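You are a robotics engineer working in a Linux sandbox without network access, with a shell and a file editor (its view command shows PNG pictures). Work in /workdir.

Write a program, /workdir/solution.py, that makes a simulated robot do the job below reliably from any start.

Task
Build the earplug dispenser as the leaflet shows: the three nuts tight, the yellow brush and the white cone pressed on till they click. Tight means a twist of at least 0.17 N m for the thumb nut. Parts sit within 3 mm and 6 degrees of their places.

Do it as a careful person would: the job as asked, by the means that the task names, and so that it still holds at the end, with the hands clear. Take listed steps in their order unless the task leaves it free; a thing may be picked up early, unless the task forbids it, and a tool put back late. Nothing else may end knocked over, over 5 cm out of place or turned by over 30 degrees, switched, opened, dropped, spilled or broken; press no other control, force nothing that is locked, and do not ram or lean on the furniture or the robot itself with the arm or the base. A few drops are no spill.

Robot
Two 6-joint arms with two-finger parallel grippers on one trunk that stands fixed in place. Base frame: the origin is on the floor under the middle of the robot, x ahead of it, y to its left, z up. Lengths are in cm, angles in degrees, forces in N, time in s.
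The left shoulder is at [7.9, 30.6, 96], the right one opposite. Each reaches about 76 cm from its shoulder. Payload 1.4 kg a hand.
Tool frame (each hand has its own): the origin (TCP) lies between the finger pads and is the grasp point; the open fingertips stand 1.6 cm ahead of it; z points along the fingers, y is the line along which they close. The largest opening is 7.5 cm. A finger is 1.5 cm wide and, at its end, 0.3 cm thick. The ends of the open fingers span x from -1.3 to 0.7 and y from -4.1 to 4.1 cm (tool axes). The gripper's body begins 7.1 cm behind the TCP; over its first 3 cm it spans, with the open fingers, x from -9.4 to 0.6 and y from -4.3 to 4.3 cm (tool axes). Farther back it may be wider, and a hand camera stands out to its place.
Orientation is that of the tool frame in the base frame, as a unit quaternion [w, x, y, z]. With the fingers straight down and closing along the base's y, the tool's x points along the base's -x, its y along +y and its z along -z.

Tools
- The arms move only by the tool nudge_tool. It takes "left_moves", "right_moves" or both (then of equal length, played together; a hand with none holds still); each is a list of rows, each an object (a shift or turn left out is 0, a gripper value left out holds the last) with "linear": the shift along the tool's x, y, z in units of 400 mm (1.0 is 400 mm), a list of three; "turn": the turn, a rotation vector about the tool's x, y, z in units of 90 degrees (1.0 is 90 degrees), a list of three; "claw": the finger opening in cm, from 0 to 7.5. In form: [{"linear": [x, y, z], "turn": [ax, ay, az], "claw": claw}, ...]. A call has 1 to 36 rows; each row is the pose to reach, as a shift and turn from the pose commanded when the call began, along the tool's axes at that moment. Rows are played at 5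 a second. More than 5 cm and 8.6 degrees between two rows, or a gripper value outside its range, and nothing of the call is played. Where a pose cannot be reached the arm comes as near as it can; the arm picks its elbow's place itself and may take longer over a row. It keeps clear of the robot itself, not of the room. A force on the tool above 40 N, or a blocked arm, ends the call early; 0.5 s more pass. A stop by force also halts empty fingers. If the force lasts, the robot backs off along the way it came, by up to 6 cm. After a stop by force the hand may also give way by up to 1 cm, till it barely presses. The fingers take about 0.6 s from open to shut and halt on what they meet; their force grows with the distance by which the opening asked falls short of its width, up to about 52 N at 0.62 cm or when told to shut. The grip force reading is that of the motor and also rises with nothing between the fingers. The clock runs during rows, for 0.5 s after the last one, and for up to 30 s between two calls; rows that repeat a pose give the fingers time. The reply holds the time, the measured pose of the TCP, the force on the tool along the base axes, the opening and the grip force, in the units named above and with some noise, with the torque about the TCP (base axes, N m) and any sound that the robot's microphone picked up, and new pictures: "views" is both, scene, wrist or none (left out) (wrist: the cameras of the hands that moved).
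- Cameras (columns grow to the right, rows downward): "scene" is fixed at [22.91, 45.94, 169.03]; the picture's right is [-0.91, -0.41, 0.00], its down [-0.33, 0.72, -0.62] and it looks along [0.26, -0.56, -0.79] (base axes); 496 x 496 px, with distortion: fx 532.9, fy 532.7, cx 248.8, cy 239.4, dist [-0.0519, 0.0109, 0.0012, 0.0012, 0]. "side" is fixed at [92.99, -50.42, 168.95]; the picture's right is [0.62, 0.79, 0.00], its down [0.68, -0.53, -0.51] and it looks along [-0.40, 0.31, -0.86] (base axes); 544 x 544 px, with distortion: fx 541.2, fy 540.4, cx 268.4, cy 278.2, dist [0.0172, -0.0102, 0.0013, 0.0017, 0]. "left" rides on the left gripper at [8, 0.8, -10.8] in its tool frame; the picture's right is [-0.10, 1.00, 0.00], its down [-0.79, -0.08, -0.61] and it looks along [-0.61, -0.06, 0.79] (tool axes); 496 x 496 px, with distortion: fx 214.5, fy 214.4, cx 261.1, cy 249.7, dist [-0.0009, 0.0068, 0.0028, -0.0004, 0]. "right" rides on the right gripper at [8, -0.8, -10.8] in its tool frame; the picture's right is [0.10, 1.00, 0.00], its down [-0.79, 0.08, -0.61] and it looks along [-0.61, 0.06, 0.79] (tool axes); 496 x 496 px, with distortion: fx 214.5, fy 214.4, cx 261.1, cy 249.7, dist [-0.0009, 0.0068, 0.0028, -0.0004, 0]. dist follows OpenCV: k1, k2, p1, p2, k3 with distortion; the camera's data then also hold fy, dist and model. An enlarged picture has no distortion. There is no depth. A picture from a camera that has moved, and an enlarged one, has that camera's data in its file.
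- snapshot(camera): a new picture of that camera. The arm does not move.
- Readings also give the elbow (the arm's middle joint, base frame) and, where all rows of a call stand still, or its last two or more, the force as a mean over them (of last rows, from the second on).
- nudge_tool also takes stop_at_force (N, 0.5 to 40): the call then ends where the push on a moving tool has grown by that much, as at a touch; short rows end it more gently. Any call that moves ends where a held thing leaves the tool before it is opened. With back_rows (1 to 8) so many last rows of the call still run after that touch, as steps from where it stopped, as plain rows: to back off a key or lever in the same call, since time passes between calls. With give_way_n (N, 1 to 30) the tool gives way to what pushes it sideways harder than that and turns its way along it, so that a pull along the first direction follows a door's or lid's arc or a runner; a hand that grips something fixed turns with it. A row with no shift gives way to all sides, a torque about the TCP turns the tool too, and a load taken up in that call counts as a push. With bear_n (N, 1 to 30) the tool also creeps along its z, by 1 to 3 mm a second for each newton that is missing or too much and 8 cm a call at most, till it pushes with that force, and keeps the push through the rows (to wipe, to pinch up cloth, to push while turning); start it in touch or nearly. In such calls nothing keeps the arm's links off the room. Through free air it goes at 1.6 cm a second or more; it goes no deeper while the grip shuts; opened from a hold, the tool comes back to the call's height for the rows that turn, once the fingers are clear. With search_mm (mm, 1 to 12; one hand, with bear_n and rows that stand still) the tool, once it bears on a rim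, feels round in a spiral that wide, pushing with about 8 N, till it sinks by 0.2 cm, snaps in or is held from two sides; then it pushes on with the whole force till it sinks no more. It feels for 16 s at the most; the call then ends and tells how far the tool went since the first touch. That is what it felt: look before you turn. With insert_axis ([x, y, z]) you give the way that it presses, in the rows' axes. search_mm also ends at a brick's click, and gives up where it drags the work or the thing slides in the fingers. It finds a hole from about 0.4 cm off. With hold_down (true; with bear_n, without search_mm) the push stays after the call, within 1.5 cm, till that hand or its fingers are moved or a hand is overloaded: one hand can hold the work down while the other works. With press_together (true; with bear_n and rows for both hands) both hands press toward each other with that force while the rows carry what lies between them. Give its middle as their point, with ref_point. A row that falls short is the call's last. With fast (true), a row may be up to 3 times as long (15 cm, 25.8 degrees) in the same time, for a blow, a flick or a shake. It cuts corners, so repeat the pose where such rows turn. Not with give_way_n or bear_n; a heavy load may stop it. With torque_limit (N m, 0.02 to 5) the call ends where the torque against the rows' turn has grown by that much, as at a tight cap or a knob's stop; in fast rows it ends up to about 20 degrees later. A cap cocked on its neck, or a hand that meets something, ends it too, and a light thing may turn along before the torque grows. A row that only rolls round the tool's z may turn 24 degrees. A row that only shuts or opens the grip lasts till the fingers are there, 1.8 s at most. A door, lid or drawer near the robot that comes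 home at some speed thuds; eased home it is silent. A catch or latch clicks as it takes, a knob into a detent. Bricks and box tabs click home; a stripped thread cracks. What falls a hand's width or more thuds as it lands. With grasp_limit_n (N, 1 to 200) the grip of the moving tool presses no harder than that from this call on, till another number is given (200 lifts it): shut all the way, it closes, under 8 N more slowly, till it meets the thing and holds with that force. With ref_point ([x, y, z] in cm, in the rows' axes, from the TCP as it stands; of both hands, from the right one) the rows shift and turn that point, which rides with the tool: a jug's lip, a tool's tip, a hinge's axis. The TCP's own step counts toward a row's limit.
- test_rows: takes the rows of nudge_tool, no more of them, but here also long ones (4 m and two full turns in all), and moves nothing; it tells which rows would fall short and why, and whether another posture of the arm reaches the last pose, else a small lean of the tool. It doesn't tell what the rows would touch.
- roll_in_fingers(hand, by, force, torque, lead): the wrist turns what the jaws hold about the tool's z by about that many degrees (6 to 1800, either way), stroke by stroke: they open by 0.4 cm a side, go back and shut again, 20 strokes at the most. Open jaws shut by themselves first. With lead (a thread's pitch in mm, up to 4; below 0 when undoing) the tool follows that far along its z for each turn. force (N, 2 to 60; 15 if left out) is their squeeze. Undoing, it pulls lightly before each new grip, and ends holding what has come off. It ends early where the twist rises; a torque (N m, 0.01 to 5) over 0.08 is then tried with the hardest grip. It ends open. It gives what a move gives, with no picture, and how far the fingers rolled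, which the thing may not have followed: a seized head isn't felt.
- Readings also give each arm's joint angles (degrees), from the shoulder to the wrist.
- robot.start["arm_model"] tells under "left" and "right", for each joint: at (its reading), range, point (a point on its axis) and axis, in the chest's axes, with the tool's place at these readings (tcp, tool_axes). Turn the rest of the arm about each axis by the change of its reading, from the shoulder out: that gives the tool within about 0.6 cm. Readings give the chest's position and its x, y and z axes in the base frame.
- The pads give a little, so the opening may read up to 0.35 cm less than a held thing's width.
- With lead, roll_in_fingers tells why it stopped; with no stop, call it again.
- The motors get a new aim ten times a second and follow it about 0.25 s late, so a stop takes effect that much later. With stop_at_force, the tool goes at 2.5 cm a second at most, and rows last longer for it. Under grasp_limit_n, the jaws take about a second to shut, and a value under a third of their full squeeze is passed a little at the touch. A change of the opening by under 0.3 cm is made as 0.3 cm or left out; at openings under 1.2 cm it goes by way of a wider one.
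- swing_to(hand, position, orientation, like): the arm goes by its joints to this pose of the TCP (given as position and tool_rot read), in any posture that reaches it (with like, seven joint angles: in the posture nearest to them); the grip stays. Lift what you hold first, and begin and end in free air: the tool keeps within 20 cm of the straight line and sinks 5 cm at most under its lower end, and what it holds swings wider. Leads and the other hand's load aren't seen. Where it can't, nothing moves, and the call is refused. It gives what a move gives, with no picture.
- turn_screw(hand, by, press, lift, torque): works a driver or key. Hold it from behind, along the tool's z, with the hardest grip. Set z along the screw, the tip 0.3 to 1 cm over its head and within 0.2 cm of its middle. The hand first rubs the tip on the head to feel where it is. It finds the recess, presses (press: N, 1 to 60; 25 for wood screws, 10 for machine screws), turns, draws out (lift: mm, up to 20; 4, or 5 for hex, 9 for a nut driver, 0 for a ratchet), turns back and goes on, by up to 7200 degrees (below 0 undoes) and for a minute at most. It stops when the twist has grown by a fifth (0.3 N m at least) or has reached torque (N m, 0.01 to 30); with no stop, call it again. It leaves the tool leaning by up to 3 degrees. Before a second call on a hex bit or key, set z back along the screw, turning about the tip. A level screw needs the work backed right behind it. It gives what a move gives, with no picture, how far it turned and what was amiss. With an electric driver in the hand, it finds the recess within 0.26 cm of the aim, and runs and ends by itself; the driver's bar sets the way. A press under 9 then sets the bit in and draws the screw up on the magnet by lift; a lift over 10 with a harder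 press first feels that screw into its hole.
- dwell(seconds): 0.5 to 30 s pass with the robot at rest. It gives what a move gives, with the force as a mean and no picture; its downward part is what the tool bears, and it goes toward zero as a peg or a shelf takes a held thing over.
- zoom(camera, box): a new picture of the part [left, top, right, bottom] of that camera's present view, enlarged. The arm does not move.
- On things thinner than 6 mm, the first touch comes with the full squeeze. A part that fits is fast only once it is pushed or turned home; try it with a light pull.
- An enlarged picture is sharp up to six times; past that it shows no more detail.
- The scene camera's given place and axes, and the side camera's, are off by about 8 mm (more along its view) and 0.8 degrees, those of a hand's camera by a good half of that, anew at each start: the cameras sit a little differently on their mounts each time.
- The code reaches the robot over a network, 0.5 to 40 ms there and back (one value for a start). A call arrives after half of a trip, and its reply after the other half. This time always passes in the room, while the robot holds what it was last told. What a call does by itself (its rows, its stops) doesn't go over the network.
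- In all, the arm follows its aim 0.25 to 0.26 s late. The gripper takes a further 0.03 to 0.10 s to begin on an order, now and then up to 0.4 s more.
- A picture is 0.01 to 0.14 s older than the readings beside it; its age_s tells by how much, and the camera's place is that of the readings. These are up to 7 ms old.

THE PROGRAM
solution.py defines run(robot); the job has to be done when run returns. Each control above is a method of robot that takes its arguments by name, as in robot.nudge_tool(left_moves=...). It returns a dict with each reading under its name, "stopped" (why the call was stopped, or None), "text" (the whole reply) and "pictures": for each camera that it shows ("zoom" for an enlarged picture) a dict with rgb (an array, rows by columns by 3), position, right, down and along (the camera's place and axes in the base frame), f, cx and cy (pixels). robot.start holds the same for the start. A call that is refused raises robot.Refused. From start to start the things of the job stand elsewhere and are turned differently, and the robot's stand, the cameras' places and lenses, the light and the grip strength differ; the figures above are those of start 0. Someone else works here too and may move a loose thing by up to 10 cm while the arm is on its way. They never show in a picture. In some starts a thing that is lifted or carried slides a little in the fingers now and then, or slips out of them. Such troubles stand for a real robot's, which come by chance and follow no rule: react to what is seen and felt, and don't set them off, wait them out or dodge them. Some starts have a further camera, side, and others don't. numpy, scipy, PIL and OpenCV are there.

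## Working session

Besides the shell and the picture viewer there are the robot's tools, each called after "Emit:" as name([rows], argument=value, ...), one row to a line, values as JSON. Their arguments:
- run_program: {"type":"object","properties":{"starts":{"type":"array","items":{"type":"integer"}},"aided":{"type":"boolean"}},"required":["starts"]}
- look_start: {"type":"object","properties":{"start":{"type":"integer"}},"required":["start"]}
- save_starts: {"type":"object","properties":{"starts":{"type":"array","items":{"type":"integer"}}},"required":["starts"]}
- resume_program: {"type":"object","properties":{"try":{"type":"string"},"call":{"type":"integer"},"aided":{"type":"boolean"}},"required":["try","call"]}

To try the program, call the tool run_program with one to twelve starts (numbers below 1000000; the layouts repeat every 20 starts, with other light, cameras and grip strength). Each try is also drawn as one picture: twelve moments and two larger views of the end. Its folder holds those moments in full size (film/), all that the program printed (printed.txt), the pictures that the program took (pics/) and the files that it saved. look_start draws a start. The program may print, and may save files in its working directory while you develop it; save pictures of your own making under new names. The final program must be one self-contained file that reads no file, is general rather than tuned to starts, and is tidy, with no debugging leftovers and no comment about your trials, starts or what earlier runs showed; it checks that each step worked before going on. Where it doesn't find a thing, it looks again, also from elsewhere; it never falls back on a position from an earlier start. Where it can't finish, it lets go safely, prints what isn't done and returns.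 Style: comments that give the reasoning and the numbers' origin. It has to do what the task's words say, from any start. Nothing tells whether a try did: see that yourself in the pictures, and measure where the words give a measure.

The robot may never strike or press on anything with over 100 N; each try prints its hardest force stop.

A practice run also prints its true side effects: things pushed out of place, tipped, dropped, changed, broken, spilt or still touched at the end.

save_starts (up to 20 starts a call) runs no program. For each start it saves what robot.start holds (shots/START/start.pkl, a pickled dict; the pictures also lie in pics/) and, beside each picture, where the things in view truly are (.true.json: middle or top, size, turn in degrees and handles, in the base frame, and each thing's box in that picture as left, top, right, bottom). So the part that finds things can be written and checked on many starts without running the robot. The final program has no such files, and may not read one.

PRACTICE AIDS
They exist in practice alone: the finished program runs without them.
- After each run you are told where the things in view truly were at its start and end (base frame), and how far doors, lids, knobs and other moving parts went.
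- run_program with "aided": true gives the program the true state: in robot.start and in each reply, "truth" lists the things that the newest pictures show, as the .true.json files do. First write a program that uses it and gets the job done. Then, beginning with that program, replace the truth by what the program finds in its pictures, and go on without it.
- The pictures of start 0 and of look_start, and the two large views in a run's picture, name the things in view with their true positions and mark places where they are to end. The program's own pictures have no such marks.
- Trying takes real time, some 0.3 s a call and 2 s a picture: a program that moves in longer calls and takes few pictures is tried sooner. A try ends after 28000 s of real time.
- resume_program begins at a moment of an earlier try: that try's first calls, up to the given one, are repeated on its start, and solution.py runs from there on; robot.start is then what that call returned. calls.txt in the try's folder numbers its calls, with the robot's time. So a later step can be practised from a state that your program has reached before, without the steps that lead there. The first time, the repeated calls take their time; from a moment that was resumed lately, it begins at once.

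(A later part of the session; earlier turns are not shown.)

Emit:
run_program(starts=[235,236,237,238,239])

```text
start 235: the program ran to its end; ended at 2316 s after 1151 calls; force stops 0; side effects: none; picture: runs/043_start235/film.png
truly, at the start (base frame, cm): catch cup middle [46.5, -2.0, 76.4], turned -90.0 degrees; long sleeve middle [47.6, -8.6, 77.3], turned -125.0 degrees; long sleeve middle [48.2, 25.0, 76.2], turned 167.0 degrees; long sleeve middle [42.1, 19.2, 77.3], turned 33.0 degrees; axle plate middle [62.6, 2.0, 77.1], turned -90.0 degrees; glide ring middle [54.0, 15.5, 76.2], turned -90.0 degrees; dosing wheel middle [65.0, 15.0, 77.5], turned -90.0 degrees; short sleeve middle [74.8, -22.1, 75.5], turned -104.0 degrees; short sleeve middle [47.0, -19.4, 76.6], turned -20.0 degrees; short sleeve middle [50.5, -40.5, 76.6], turned -90.0 degrees; collar plate middle [62.6, -35.5, 76.0], turned -90.0 degrees; hopper tube middle [75.7, -47.3, 78.5], turned 166.0 degrees; hopper lid middle [56.4, -54.0, 76.6], turned 0.0 degrees; sign card middle [45.0, -11.5, 77.2], turned -90.0 degrees; thumb nut middle [45.7, -24.3, 75.9], turned 43.0 degrees; thumb nut middle [44.8, -35.5, 75.9], turned -90.0 degrees
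truly, at the end (base frame, cm): catch cup middle [58.6, -17.0, 77.2], turned -110.0 degrees; long sleeve middle [67.8, -17.2, 78.1], turned -132.0 degrees; long sleeve middle [58.9, -23.3, 78.1], turned 136.0 degrees; long sleeve middle [59.1, -10.9, 78.1], turned -1.0 degrees; axle plate middle [62.8, -17.1, 82.3], turned -91.0 degrees; glide ring middle [61.1, -17.1, 81.2], turned -120.0 degrees; dosing wheel middle [61.2, -17.1, 83.9], turned -90.0 degrees; short sleeve middle [59.0, -23.3, 82.4], turned -118.0 degrees; short sleeve middle [67.8, -17.2, 82.4], turned -22.0 degrees; short sleeve middle [59.1, -10.9, 82.4], turned -56.0 degrees; collar plate middle [62.8, -17.1, 84.7], turned -91.0 degrees; hopper tube middle [61.3, -17.1, 88.4], turned -154.0 degrees; hopper lid middle [61.2, -17.1, 93.1], turned 42.0 degrees; sign card middle [53.0, -11.6, 78.0], turned -91.0 degrees; thumb nut middle [59.0, -23.3, 85.2], turned 69.0 degrees; thumb nut middle [59.1, -10.9, 85.2], turned -122.0 degrees
Setback: the brush can't be reached.
Setback: the brush is not where it was seen.
The dispenser is built.

start 236: the program ran to its end; ended at 2267 s after 1171 calls; force stops 0; side effects: none; picture: runs/043_start236/film.png
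truly, at the start (base frame, cm): catch cup middle [46.5, -2.0, 76.4], turned -90.0 degrees; long sleeve middle [65.3, 24.7, 76.2], turned 140.0 degrees; long sleeve middle [73.5, 19.5, 76.2], turned 176.0 degrees; long sleeve middle [55.2, 25.8, 76.2], turned -156.0 degrees; axle plate middle [62.6, 2.0, 77.1], turned -90.0 degrees; glide ring middle [54.0, 15.5, 76.2], turned -90.0 degrees; dosing wheel middle [65.0, 15.0, 77.5], turned -90.0 degrees; short sleeve middle [44.5, -19.2, 76.6], turned 176.0 degrees; short sleeve middle [40.5, -29.9, 75.5], turned -145.0 degrees; short sleeve middle [53.4, -41.0, 76.6], turned 47.0 degrees; collar plate middle [62.6, -35.5, 76.0], turned -90.0 degrees; hopper tube middle [67.2, -54.0, 79.1], turned -65.0 degrees; hopper lid middle [55.0, -49.5, 76.6], turned -90.0 degrees; sign card middle [45.0, -11.5, 77.2], turned -90.0 degrees; thumb nut middle [40.5, -24.1, 75.1], turned 107.0 degrees; thumb nut middle [40.3, -33.4, 75.0], turned -90.0 degrees
truly, at the end (base frame, cm): catch cup middle [58.5, -17.0, 77.2], turned -110.0 degrees; long sleeve middle [59.1, -10.8, 78.1], turned 111.0 degrees; long sleeve middle [59.0, -23.3, 78.1], turned 127.0 degrees; long sleeve middle [67.9, -17.2, 78.1], turned 151.0 degrees; axle plate middle [62.8, -17.1, 82.3], turned -91.0 degrees; glide ring middle [61.2, -17.0, 81.2], turned -122.0 degrees; dosing wheel middle [61.2, -17.0, 83.9], turned -91.0 degrees; short sleeve middle [67.9, -17.1, 82.4], turned 174.0 degrees; short sleeve middle [59.0, -23.2, 82.4], turned -166.0 degrees; short sleeve middle [59.2, -10.8, 82.4], turned 80.0 degrees; collar plate middle [62.9, -17.0, 84.7], turned -91.0 degrees; hopper tube middle [61.4, -16.9, 88.4], turned -18.0 degrees; hopper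 lid middle [61.3, -16.9, 93.1], turned -55.0 degrees; sign card middle [53.0, -11.5, 78.0], turned -91.0 degrees; thumb nut middle [59.0, -23.2, 85.2], turned -138.0 degrees; thumb nut middle [59.2, -10.8, 85.2], turned -89.0 degrees
The dispenser is built.

start 237: the program ran to its end; ended at 2446 s after 1245 calls; force stops 0; side effects: none; picture: runs/043_start237/film.png
truly, at the start (base frame, cm): catch cup middle [46.5, 3.0, 76.4], turned -90.0 degrees; long sleeve middle [44.4, 12.1, 77.3], turned 133.0 degrees; long sleeve middle [52.6, 30.4, 76.2], turned -72.0 degrees; long sleeve middle [47.9, -6.6, 77.3], turned 7.0 degrees; axle plate middle [62.6, 7.0, 77.1], turned -90.0 degrees; glide ring middle [54.0, 20.5, 76.2], turned -90.0 degrees; dosing wheel middle [65.0, 20.0, 77.5], turned -90.0 degrees; short sleeve middle [47.2, -13.7, 76.6], turned 144.0 degrees; short sleeve middle [39.1, -25.8, 74.8], turned 86.0 degrees; short sleeve middle [50.5, -35.5, 76.6], turned -90.0 degrees; collar plate middle [62.6, -30.5, 76.0], turned -90.0 degrees; hopper tube middle [68.0, -47.6, 79.1], turned 2.0 degrees; hopper lid middle [53.6, -53.5, 76.0], turned -178.0 degrees; sign card middle [45.0, -6.5, 77.2], turned -90.0 degrees; thumb nut middle [40.5, -12.4, 75.2], turned -106.0 degrees; thumb nut middle [44.8, -30.5, 75.9], turned -90.0 degrees
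truly, at the end (base frame, cm): catch cup middle [58.5, -12.0, 77.2], turned -107.0 degrees; long sleeve middle [67.6, -11.7, 78.1], turned 102.0 degrees; long sleeve middle [59.2, -18.3, 78.1], turned -134.0 degrees; long sleeve middle [58.6, -5.9, 78.1], turned 9.0 degrees; axle plate middle [62.6, -11.9, 82.3], turned -87.0 degrees; glide ring middle [61.0, -12.0, 81.2], turned -118.0 degrees; dosing wheel middle [61.0, -12.0, 83.9], turned -88.0 degrees; short sleeve middle [67.7, -11.7, 82.4], turned 144.0 degrees; short sleeve middle [59.2, -18.3, 82.4], turned 48.0 degrees; short sleeve middle [58.5, -5.9, 82.4], turned -55.0 degrees; collar plate middle [62.7, -11.9, 84.7], turned -87.0 degrees; hopper tube middle [61.2, -11.9, 88.4], turned 32.0 degrees; hopper lid middle [61.2, -11.9, 93.1], turned -134.0 degrees; sign card middle [52.5, -6.9, 78.0], turned -87.0 degrees; thumb nut middle [59.1, -18.3, 85.2], turned -130.0 degrees; thumb nut middle [58.6, -5.9, 85.2], turned -50.0 degrees
Setback: the axle plate slipped out of the fingers.
The dispenser is built.

start 238: the program ran to its end; ended at 1779 s after 967 calls; force stops 0; side effects: none; picture: runs/043_start238/film.png
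truly, at the start (base frame, cm): catch cup middle [31.5, -12.0, 76.4], turned -90.0 degrees; long sleeve middle [58.0, 7.3, 76.2], turned 127.0 degrees; long sleeve middle [34.4, 14.4, 76.2], turned -128.0 degrees; long sleeve middle [25.8, 11.7, 76.2], turned -49.0 degrees; axle plate middle [47.6, -8.0, 77.1], turned -90.0 degrees; glide ring middle [39.0, 5.5, 76.2], turned -90.0 degrees; dosing wheel middle [50.0, 5.0, 77.5], turned -90.0 degrees; short sleeve middle [59.1, -48.9, 75.5], turned 83.0 degrees; short sleeve middle [58.7, -35.0, 75.5], turned -106.0 degrees; short sleeve middle [35.5, -50.5, 76.6], turned -90.0 degrees; collar plate middle [47.6, -45.5, 76.0], turned -90.0 degrees; hopper tube middle [58.5, -63.3, 78.6], turned -46.0 degrees; hopper lid middle [31.6, -59.6, 76.6], turned 21.0 degrees; sign card middle [30.0, -21.5, 77.2], turned -90.0 degrees; thumb nut middle [28.0, -46.2, 75.9], turned 61.0 degrees; thumb nut middle [59.4, -38.8, 74.8], turned 63.0 degrees
truly, at the end (base frame, cm): catch cup middle [43.3, -27.0, 77.2], turned -135.0 degrees; long sleeve middle [43.9, -20.7, 78.1], turned 105.0 degrees; long sleeve middle [52.8, -27.0, 78.1], turned 178.0 degrees; long sleeve middle [44.0, -33.2, 78.1], turned 162.0 degrees; axle plate middle [47.8, -27.0, 82.3], turned -90.0 degrees; glide ring middle [46.1, -27.0, 81.2], turned -129.0 degrees; dosing wheel middle [46.1, -27.0, 83.9], turned -90.0 degrees; short sleeve middle [52.8, -27.0, 82.4], turned 109.0 degrees; short sleeve middle [43.9, -33.2, 82.4], turned -110.0 degrees; short sleeve middle [43.9, -20.8, 82.4], turned -38.0 degrees; collar plate middle [47.6, -26.9, 84.7], turned -90.0 degrees; hopper tube middle [46.1, -26.9, 88.4], turned -19.0 degrees; hopper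 lid middle [46.1, -27.0, 93.1], turned 75.0 degrees; sign card middle [37.9, -21.5, 78.0], turned -90.0 degrees; thumb nut middle [43.9, -33.2, 85.2], turned 154.0 degrees; thumb nut middle [52.7, -27.0, 85.2], turned 58.0 degrees
The dispenser is built.

start 239: the program ran to its end; ended at 1957 s after 1009 calls; force stops 0; side effects: none; picture: runs/043_start239/film.png
truly, at the start (base frame, cm): catch cup middle [46.5, 3.0, 76.4], turned -90.0 degrees; long sleeve middle [40.0, 11.4, 76.2], turned -80.0 degrees; long sleeve middle [59.5, 30.7, 76.2], turned -52.0 degrees; long sleeve middle [67.8, 29.1, 76.2], turned 72.0 degrees; axle plate middle [62.6, 7.0, 77.1], turned -90.0 degrees; glide ring middle [54.0, 20.5, 76.2], turned -90.0 degrees; dosing wheel middle [65.0, 20.0, 77.5], turned -90.0 degrees; short sleeve middle [47.3, -14.8, 76.6], turned 116.0 degrees; short sleeve middle [46.2, -19.9, 76.6], turned 8.0 degrees; short sleeve middle [53.6, -35.7, 76.6], turned -113.0 degrees; collar plate middle [62.6, -30.5, 76.0], turned -90.0 degrees; hopper tube middle [66.4, -51.2, 78.9], turned -49.0 degrees; hopper lid middle [55.0, -44.5, 76.6], turned -90.0 degrees; sign card middle [45.0, -6.5, 77.2], turned -90.0 degrees; thumb nut middle [39.8, -18.5, 74.8], turned 165.0 degrees; thumb nut middle [74.0, -31.3, 74.8], turned 6.0 degrees
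truly, at the end (base frame, cm): catch cup middle [58.7, -12.0, 77.2], turned -109.0 degrees; long sleeve middle [67.8, -12.0, 78.1], turned -111.0 degrees; long sleeve middle [58.9, -5.9, 78.1], turned -86.0 degrees; long sleeve middle [59.1, -18.3, 78.1], turned 18.0 degrees; axle plate middle [62.9, -12.0, 82.3], turned -90.0 degrees; dosing wheel middle [61.3, -12.1, 83.9], turned -89.0 degrees; short sleeve middle [67.9, -12.0, 82.4], turned 131.0 degrees; short sleeve middle [59.0, -5.9, 82.4], turned 15.0 degrees; short sleeve middle [59.1, -18.3, 82.4], turned -98.0 degrees; collar plate middle [62.8, -12.0, 84.7], turned -89.0 degrees; hopper tube middle [66.4, -51.4, 78.9], turned -49.0 degrees; hopper lid middle [55.0, -44.5, 76.6], turned -90.0 degrees; sign card middle [45.0, -6.5, 77.2], turned -90.0 degrees; thumb nut middle [59.0, -5.9, 85.2], turned 127.0 degrees; thumb nut middle [74.0, -31.3, 74.8], turned 6.0 degrees; thumb nut middle [67.8, -12.0, 85.2], turned -88.0 degrees
Setback: the thumb nut can't be reached.
Setback: the thumb nut can't be reached.
Setback: the thumb nut can't be reached.
Setback: the thumb nut can't be reached.
Setback: the thumb nut can't be reached.
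Setback: the thumb nut can't be reached.
Setback: the thumb nut can't be reached.
Setback: the thumb nut can't be reached.
Setback: the thumb nut can't be reached.
Setback: the thumb nut can't be reached.
Stopped: the thumb nut can't be reached.
Not done: thumb nut, brush, cone, card, tube, lid.
```

```bash
cd /workdir; md5sum solution.py; ls runs/043_start237 runs/043_start237/pics | head -12; tail -3 runs/043_start237/calls.txt | cut -c1-200; timeout 100 python - <<'E'
import glob,cv2,numpy as np
tiles=[]
for d in sorted(glob.glob('runs/04[23]_start*'))[:12]:
    fs=sorted(glob.glob(d+'/pics/*.png')+glob.glob(d+'/pics/*.jpg'),key=lambda f:int(f.split('/')[-1].split('_')[0]))
    im=cv2.resize(cv2.imread(fs[-2])[:300,110:410],(400,400))[::-1,::-1].copy()
    cv2.putText(im,d[-3:],(5,22),0,.7,(0,255,255),2); tiles.append(im)
cv2.imwrite('/tmp/ends.png',np.vstack([np.hstack(tiles[k:k+4]) for k in (0,4,8)]))
E
```

```text
d7e20519c209c1eaa6ca6cc6bfe470c5  solution.py
runs/043_start237:
calls.txt
film
film.png
pics
printed.txt
solution.py

runs/043_start237/pics:
000_left.json
000_left.png
000_right.json
1243 2437.4 s zoom
1244 2440.6 s nudge_tool
1245 2445.8 s nudge_tool
```

View /tmp/ends.png

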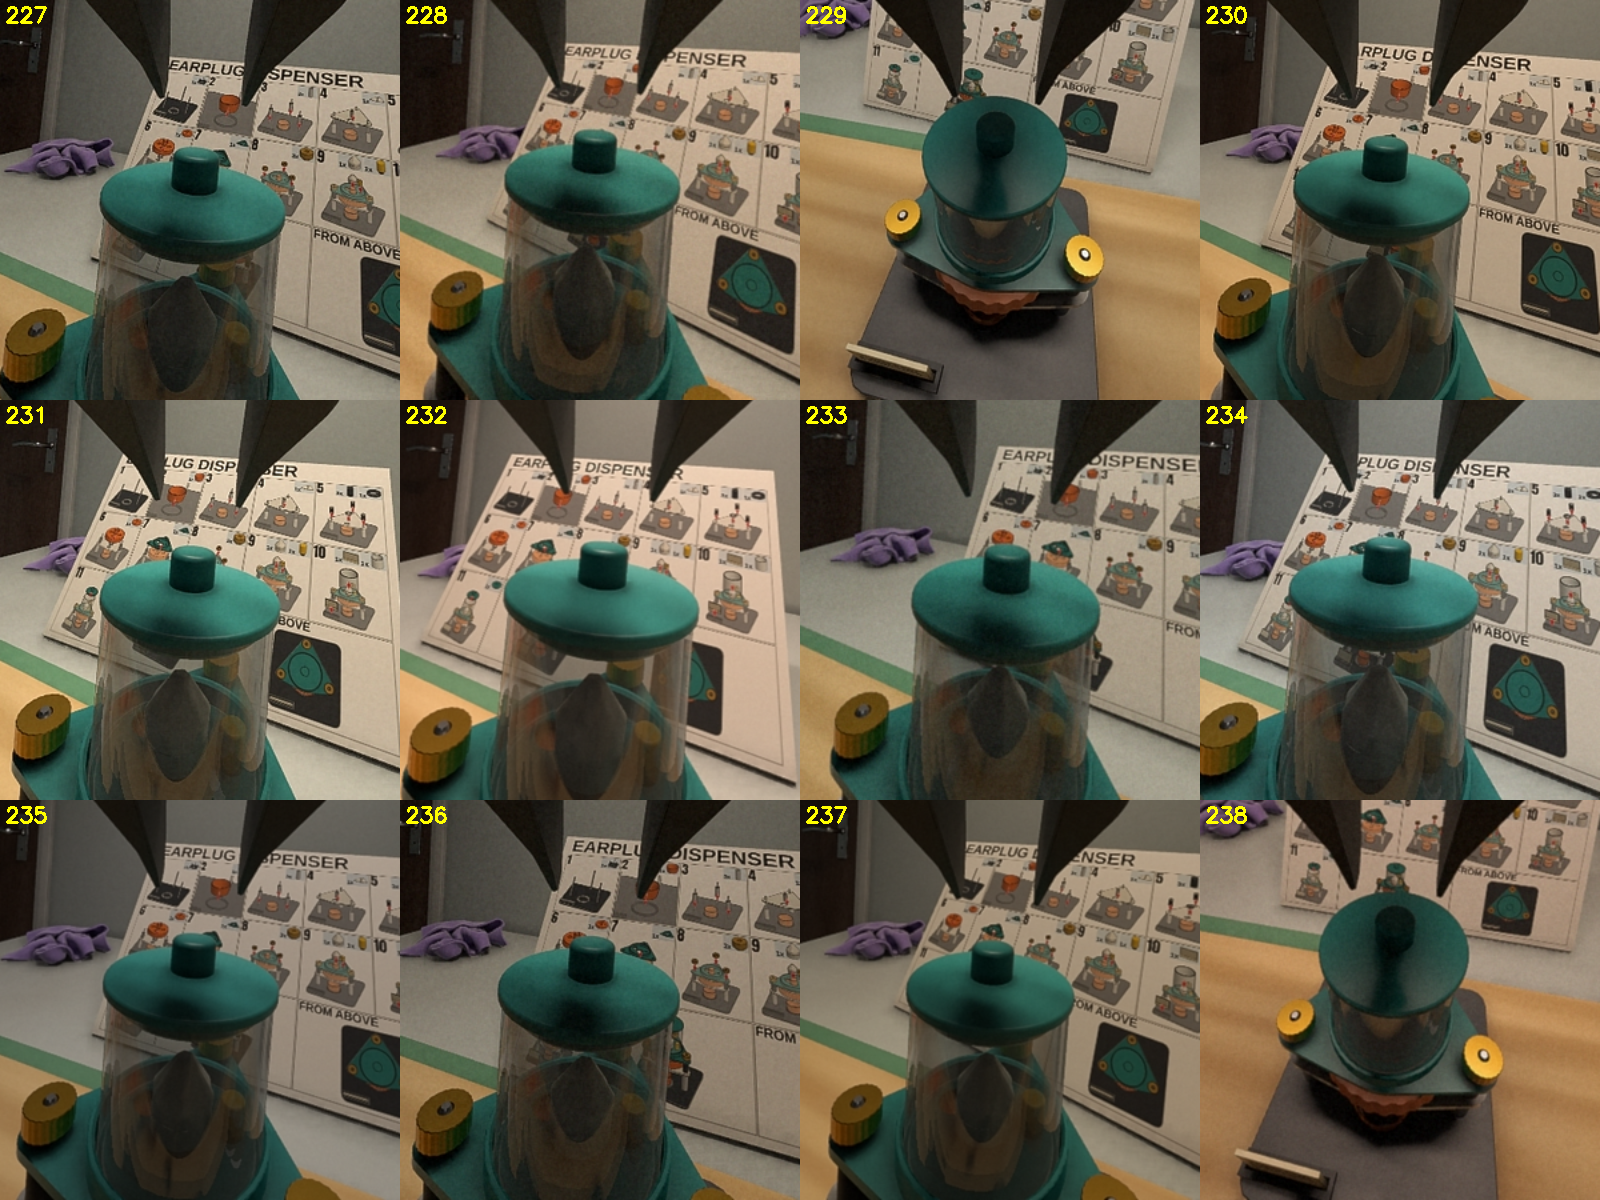

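View /workdir/runs/043_start237/film.png

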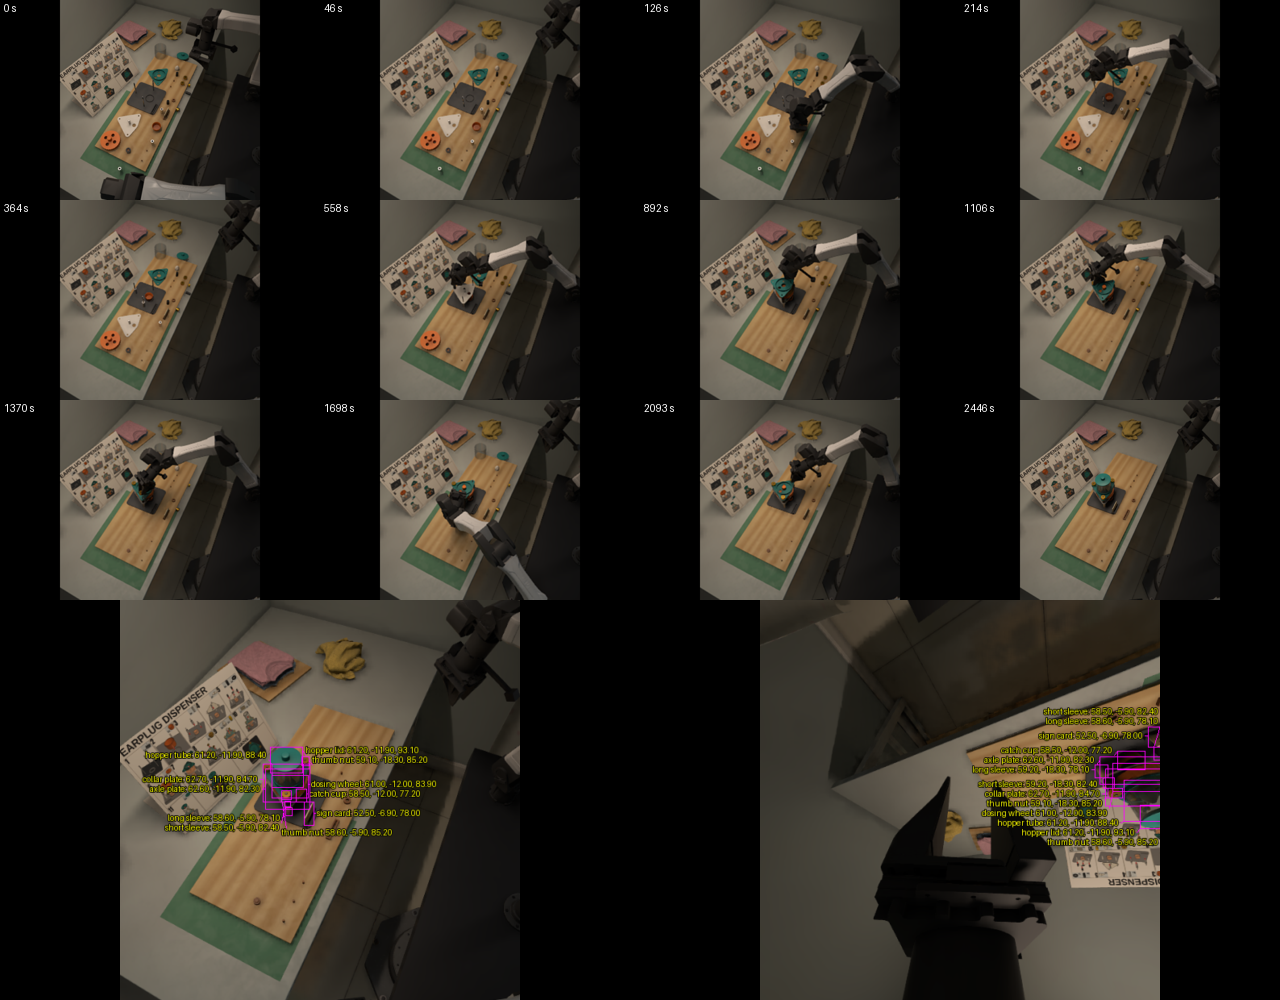

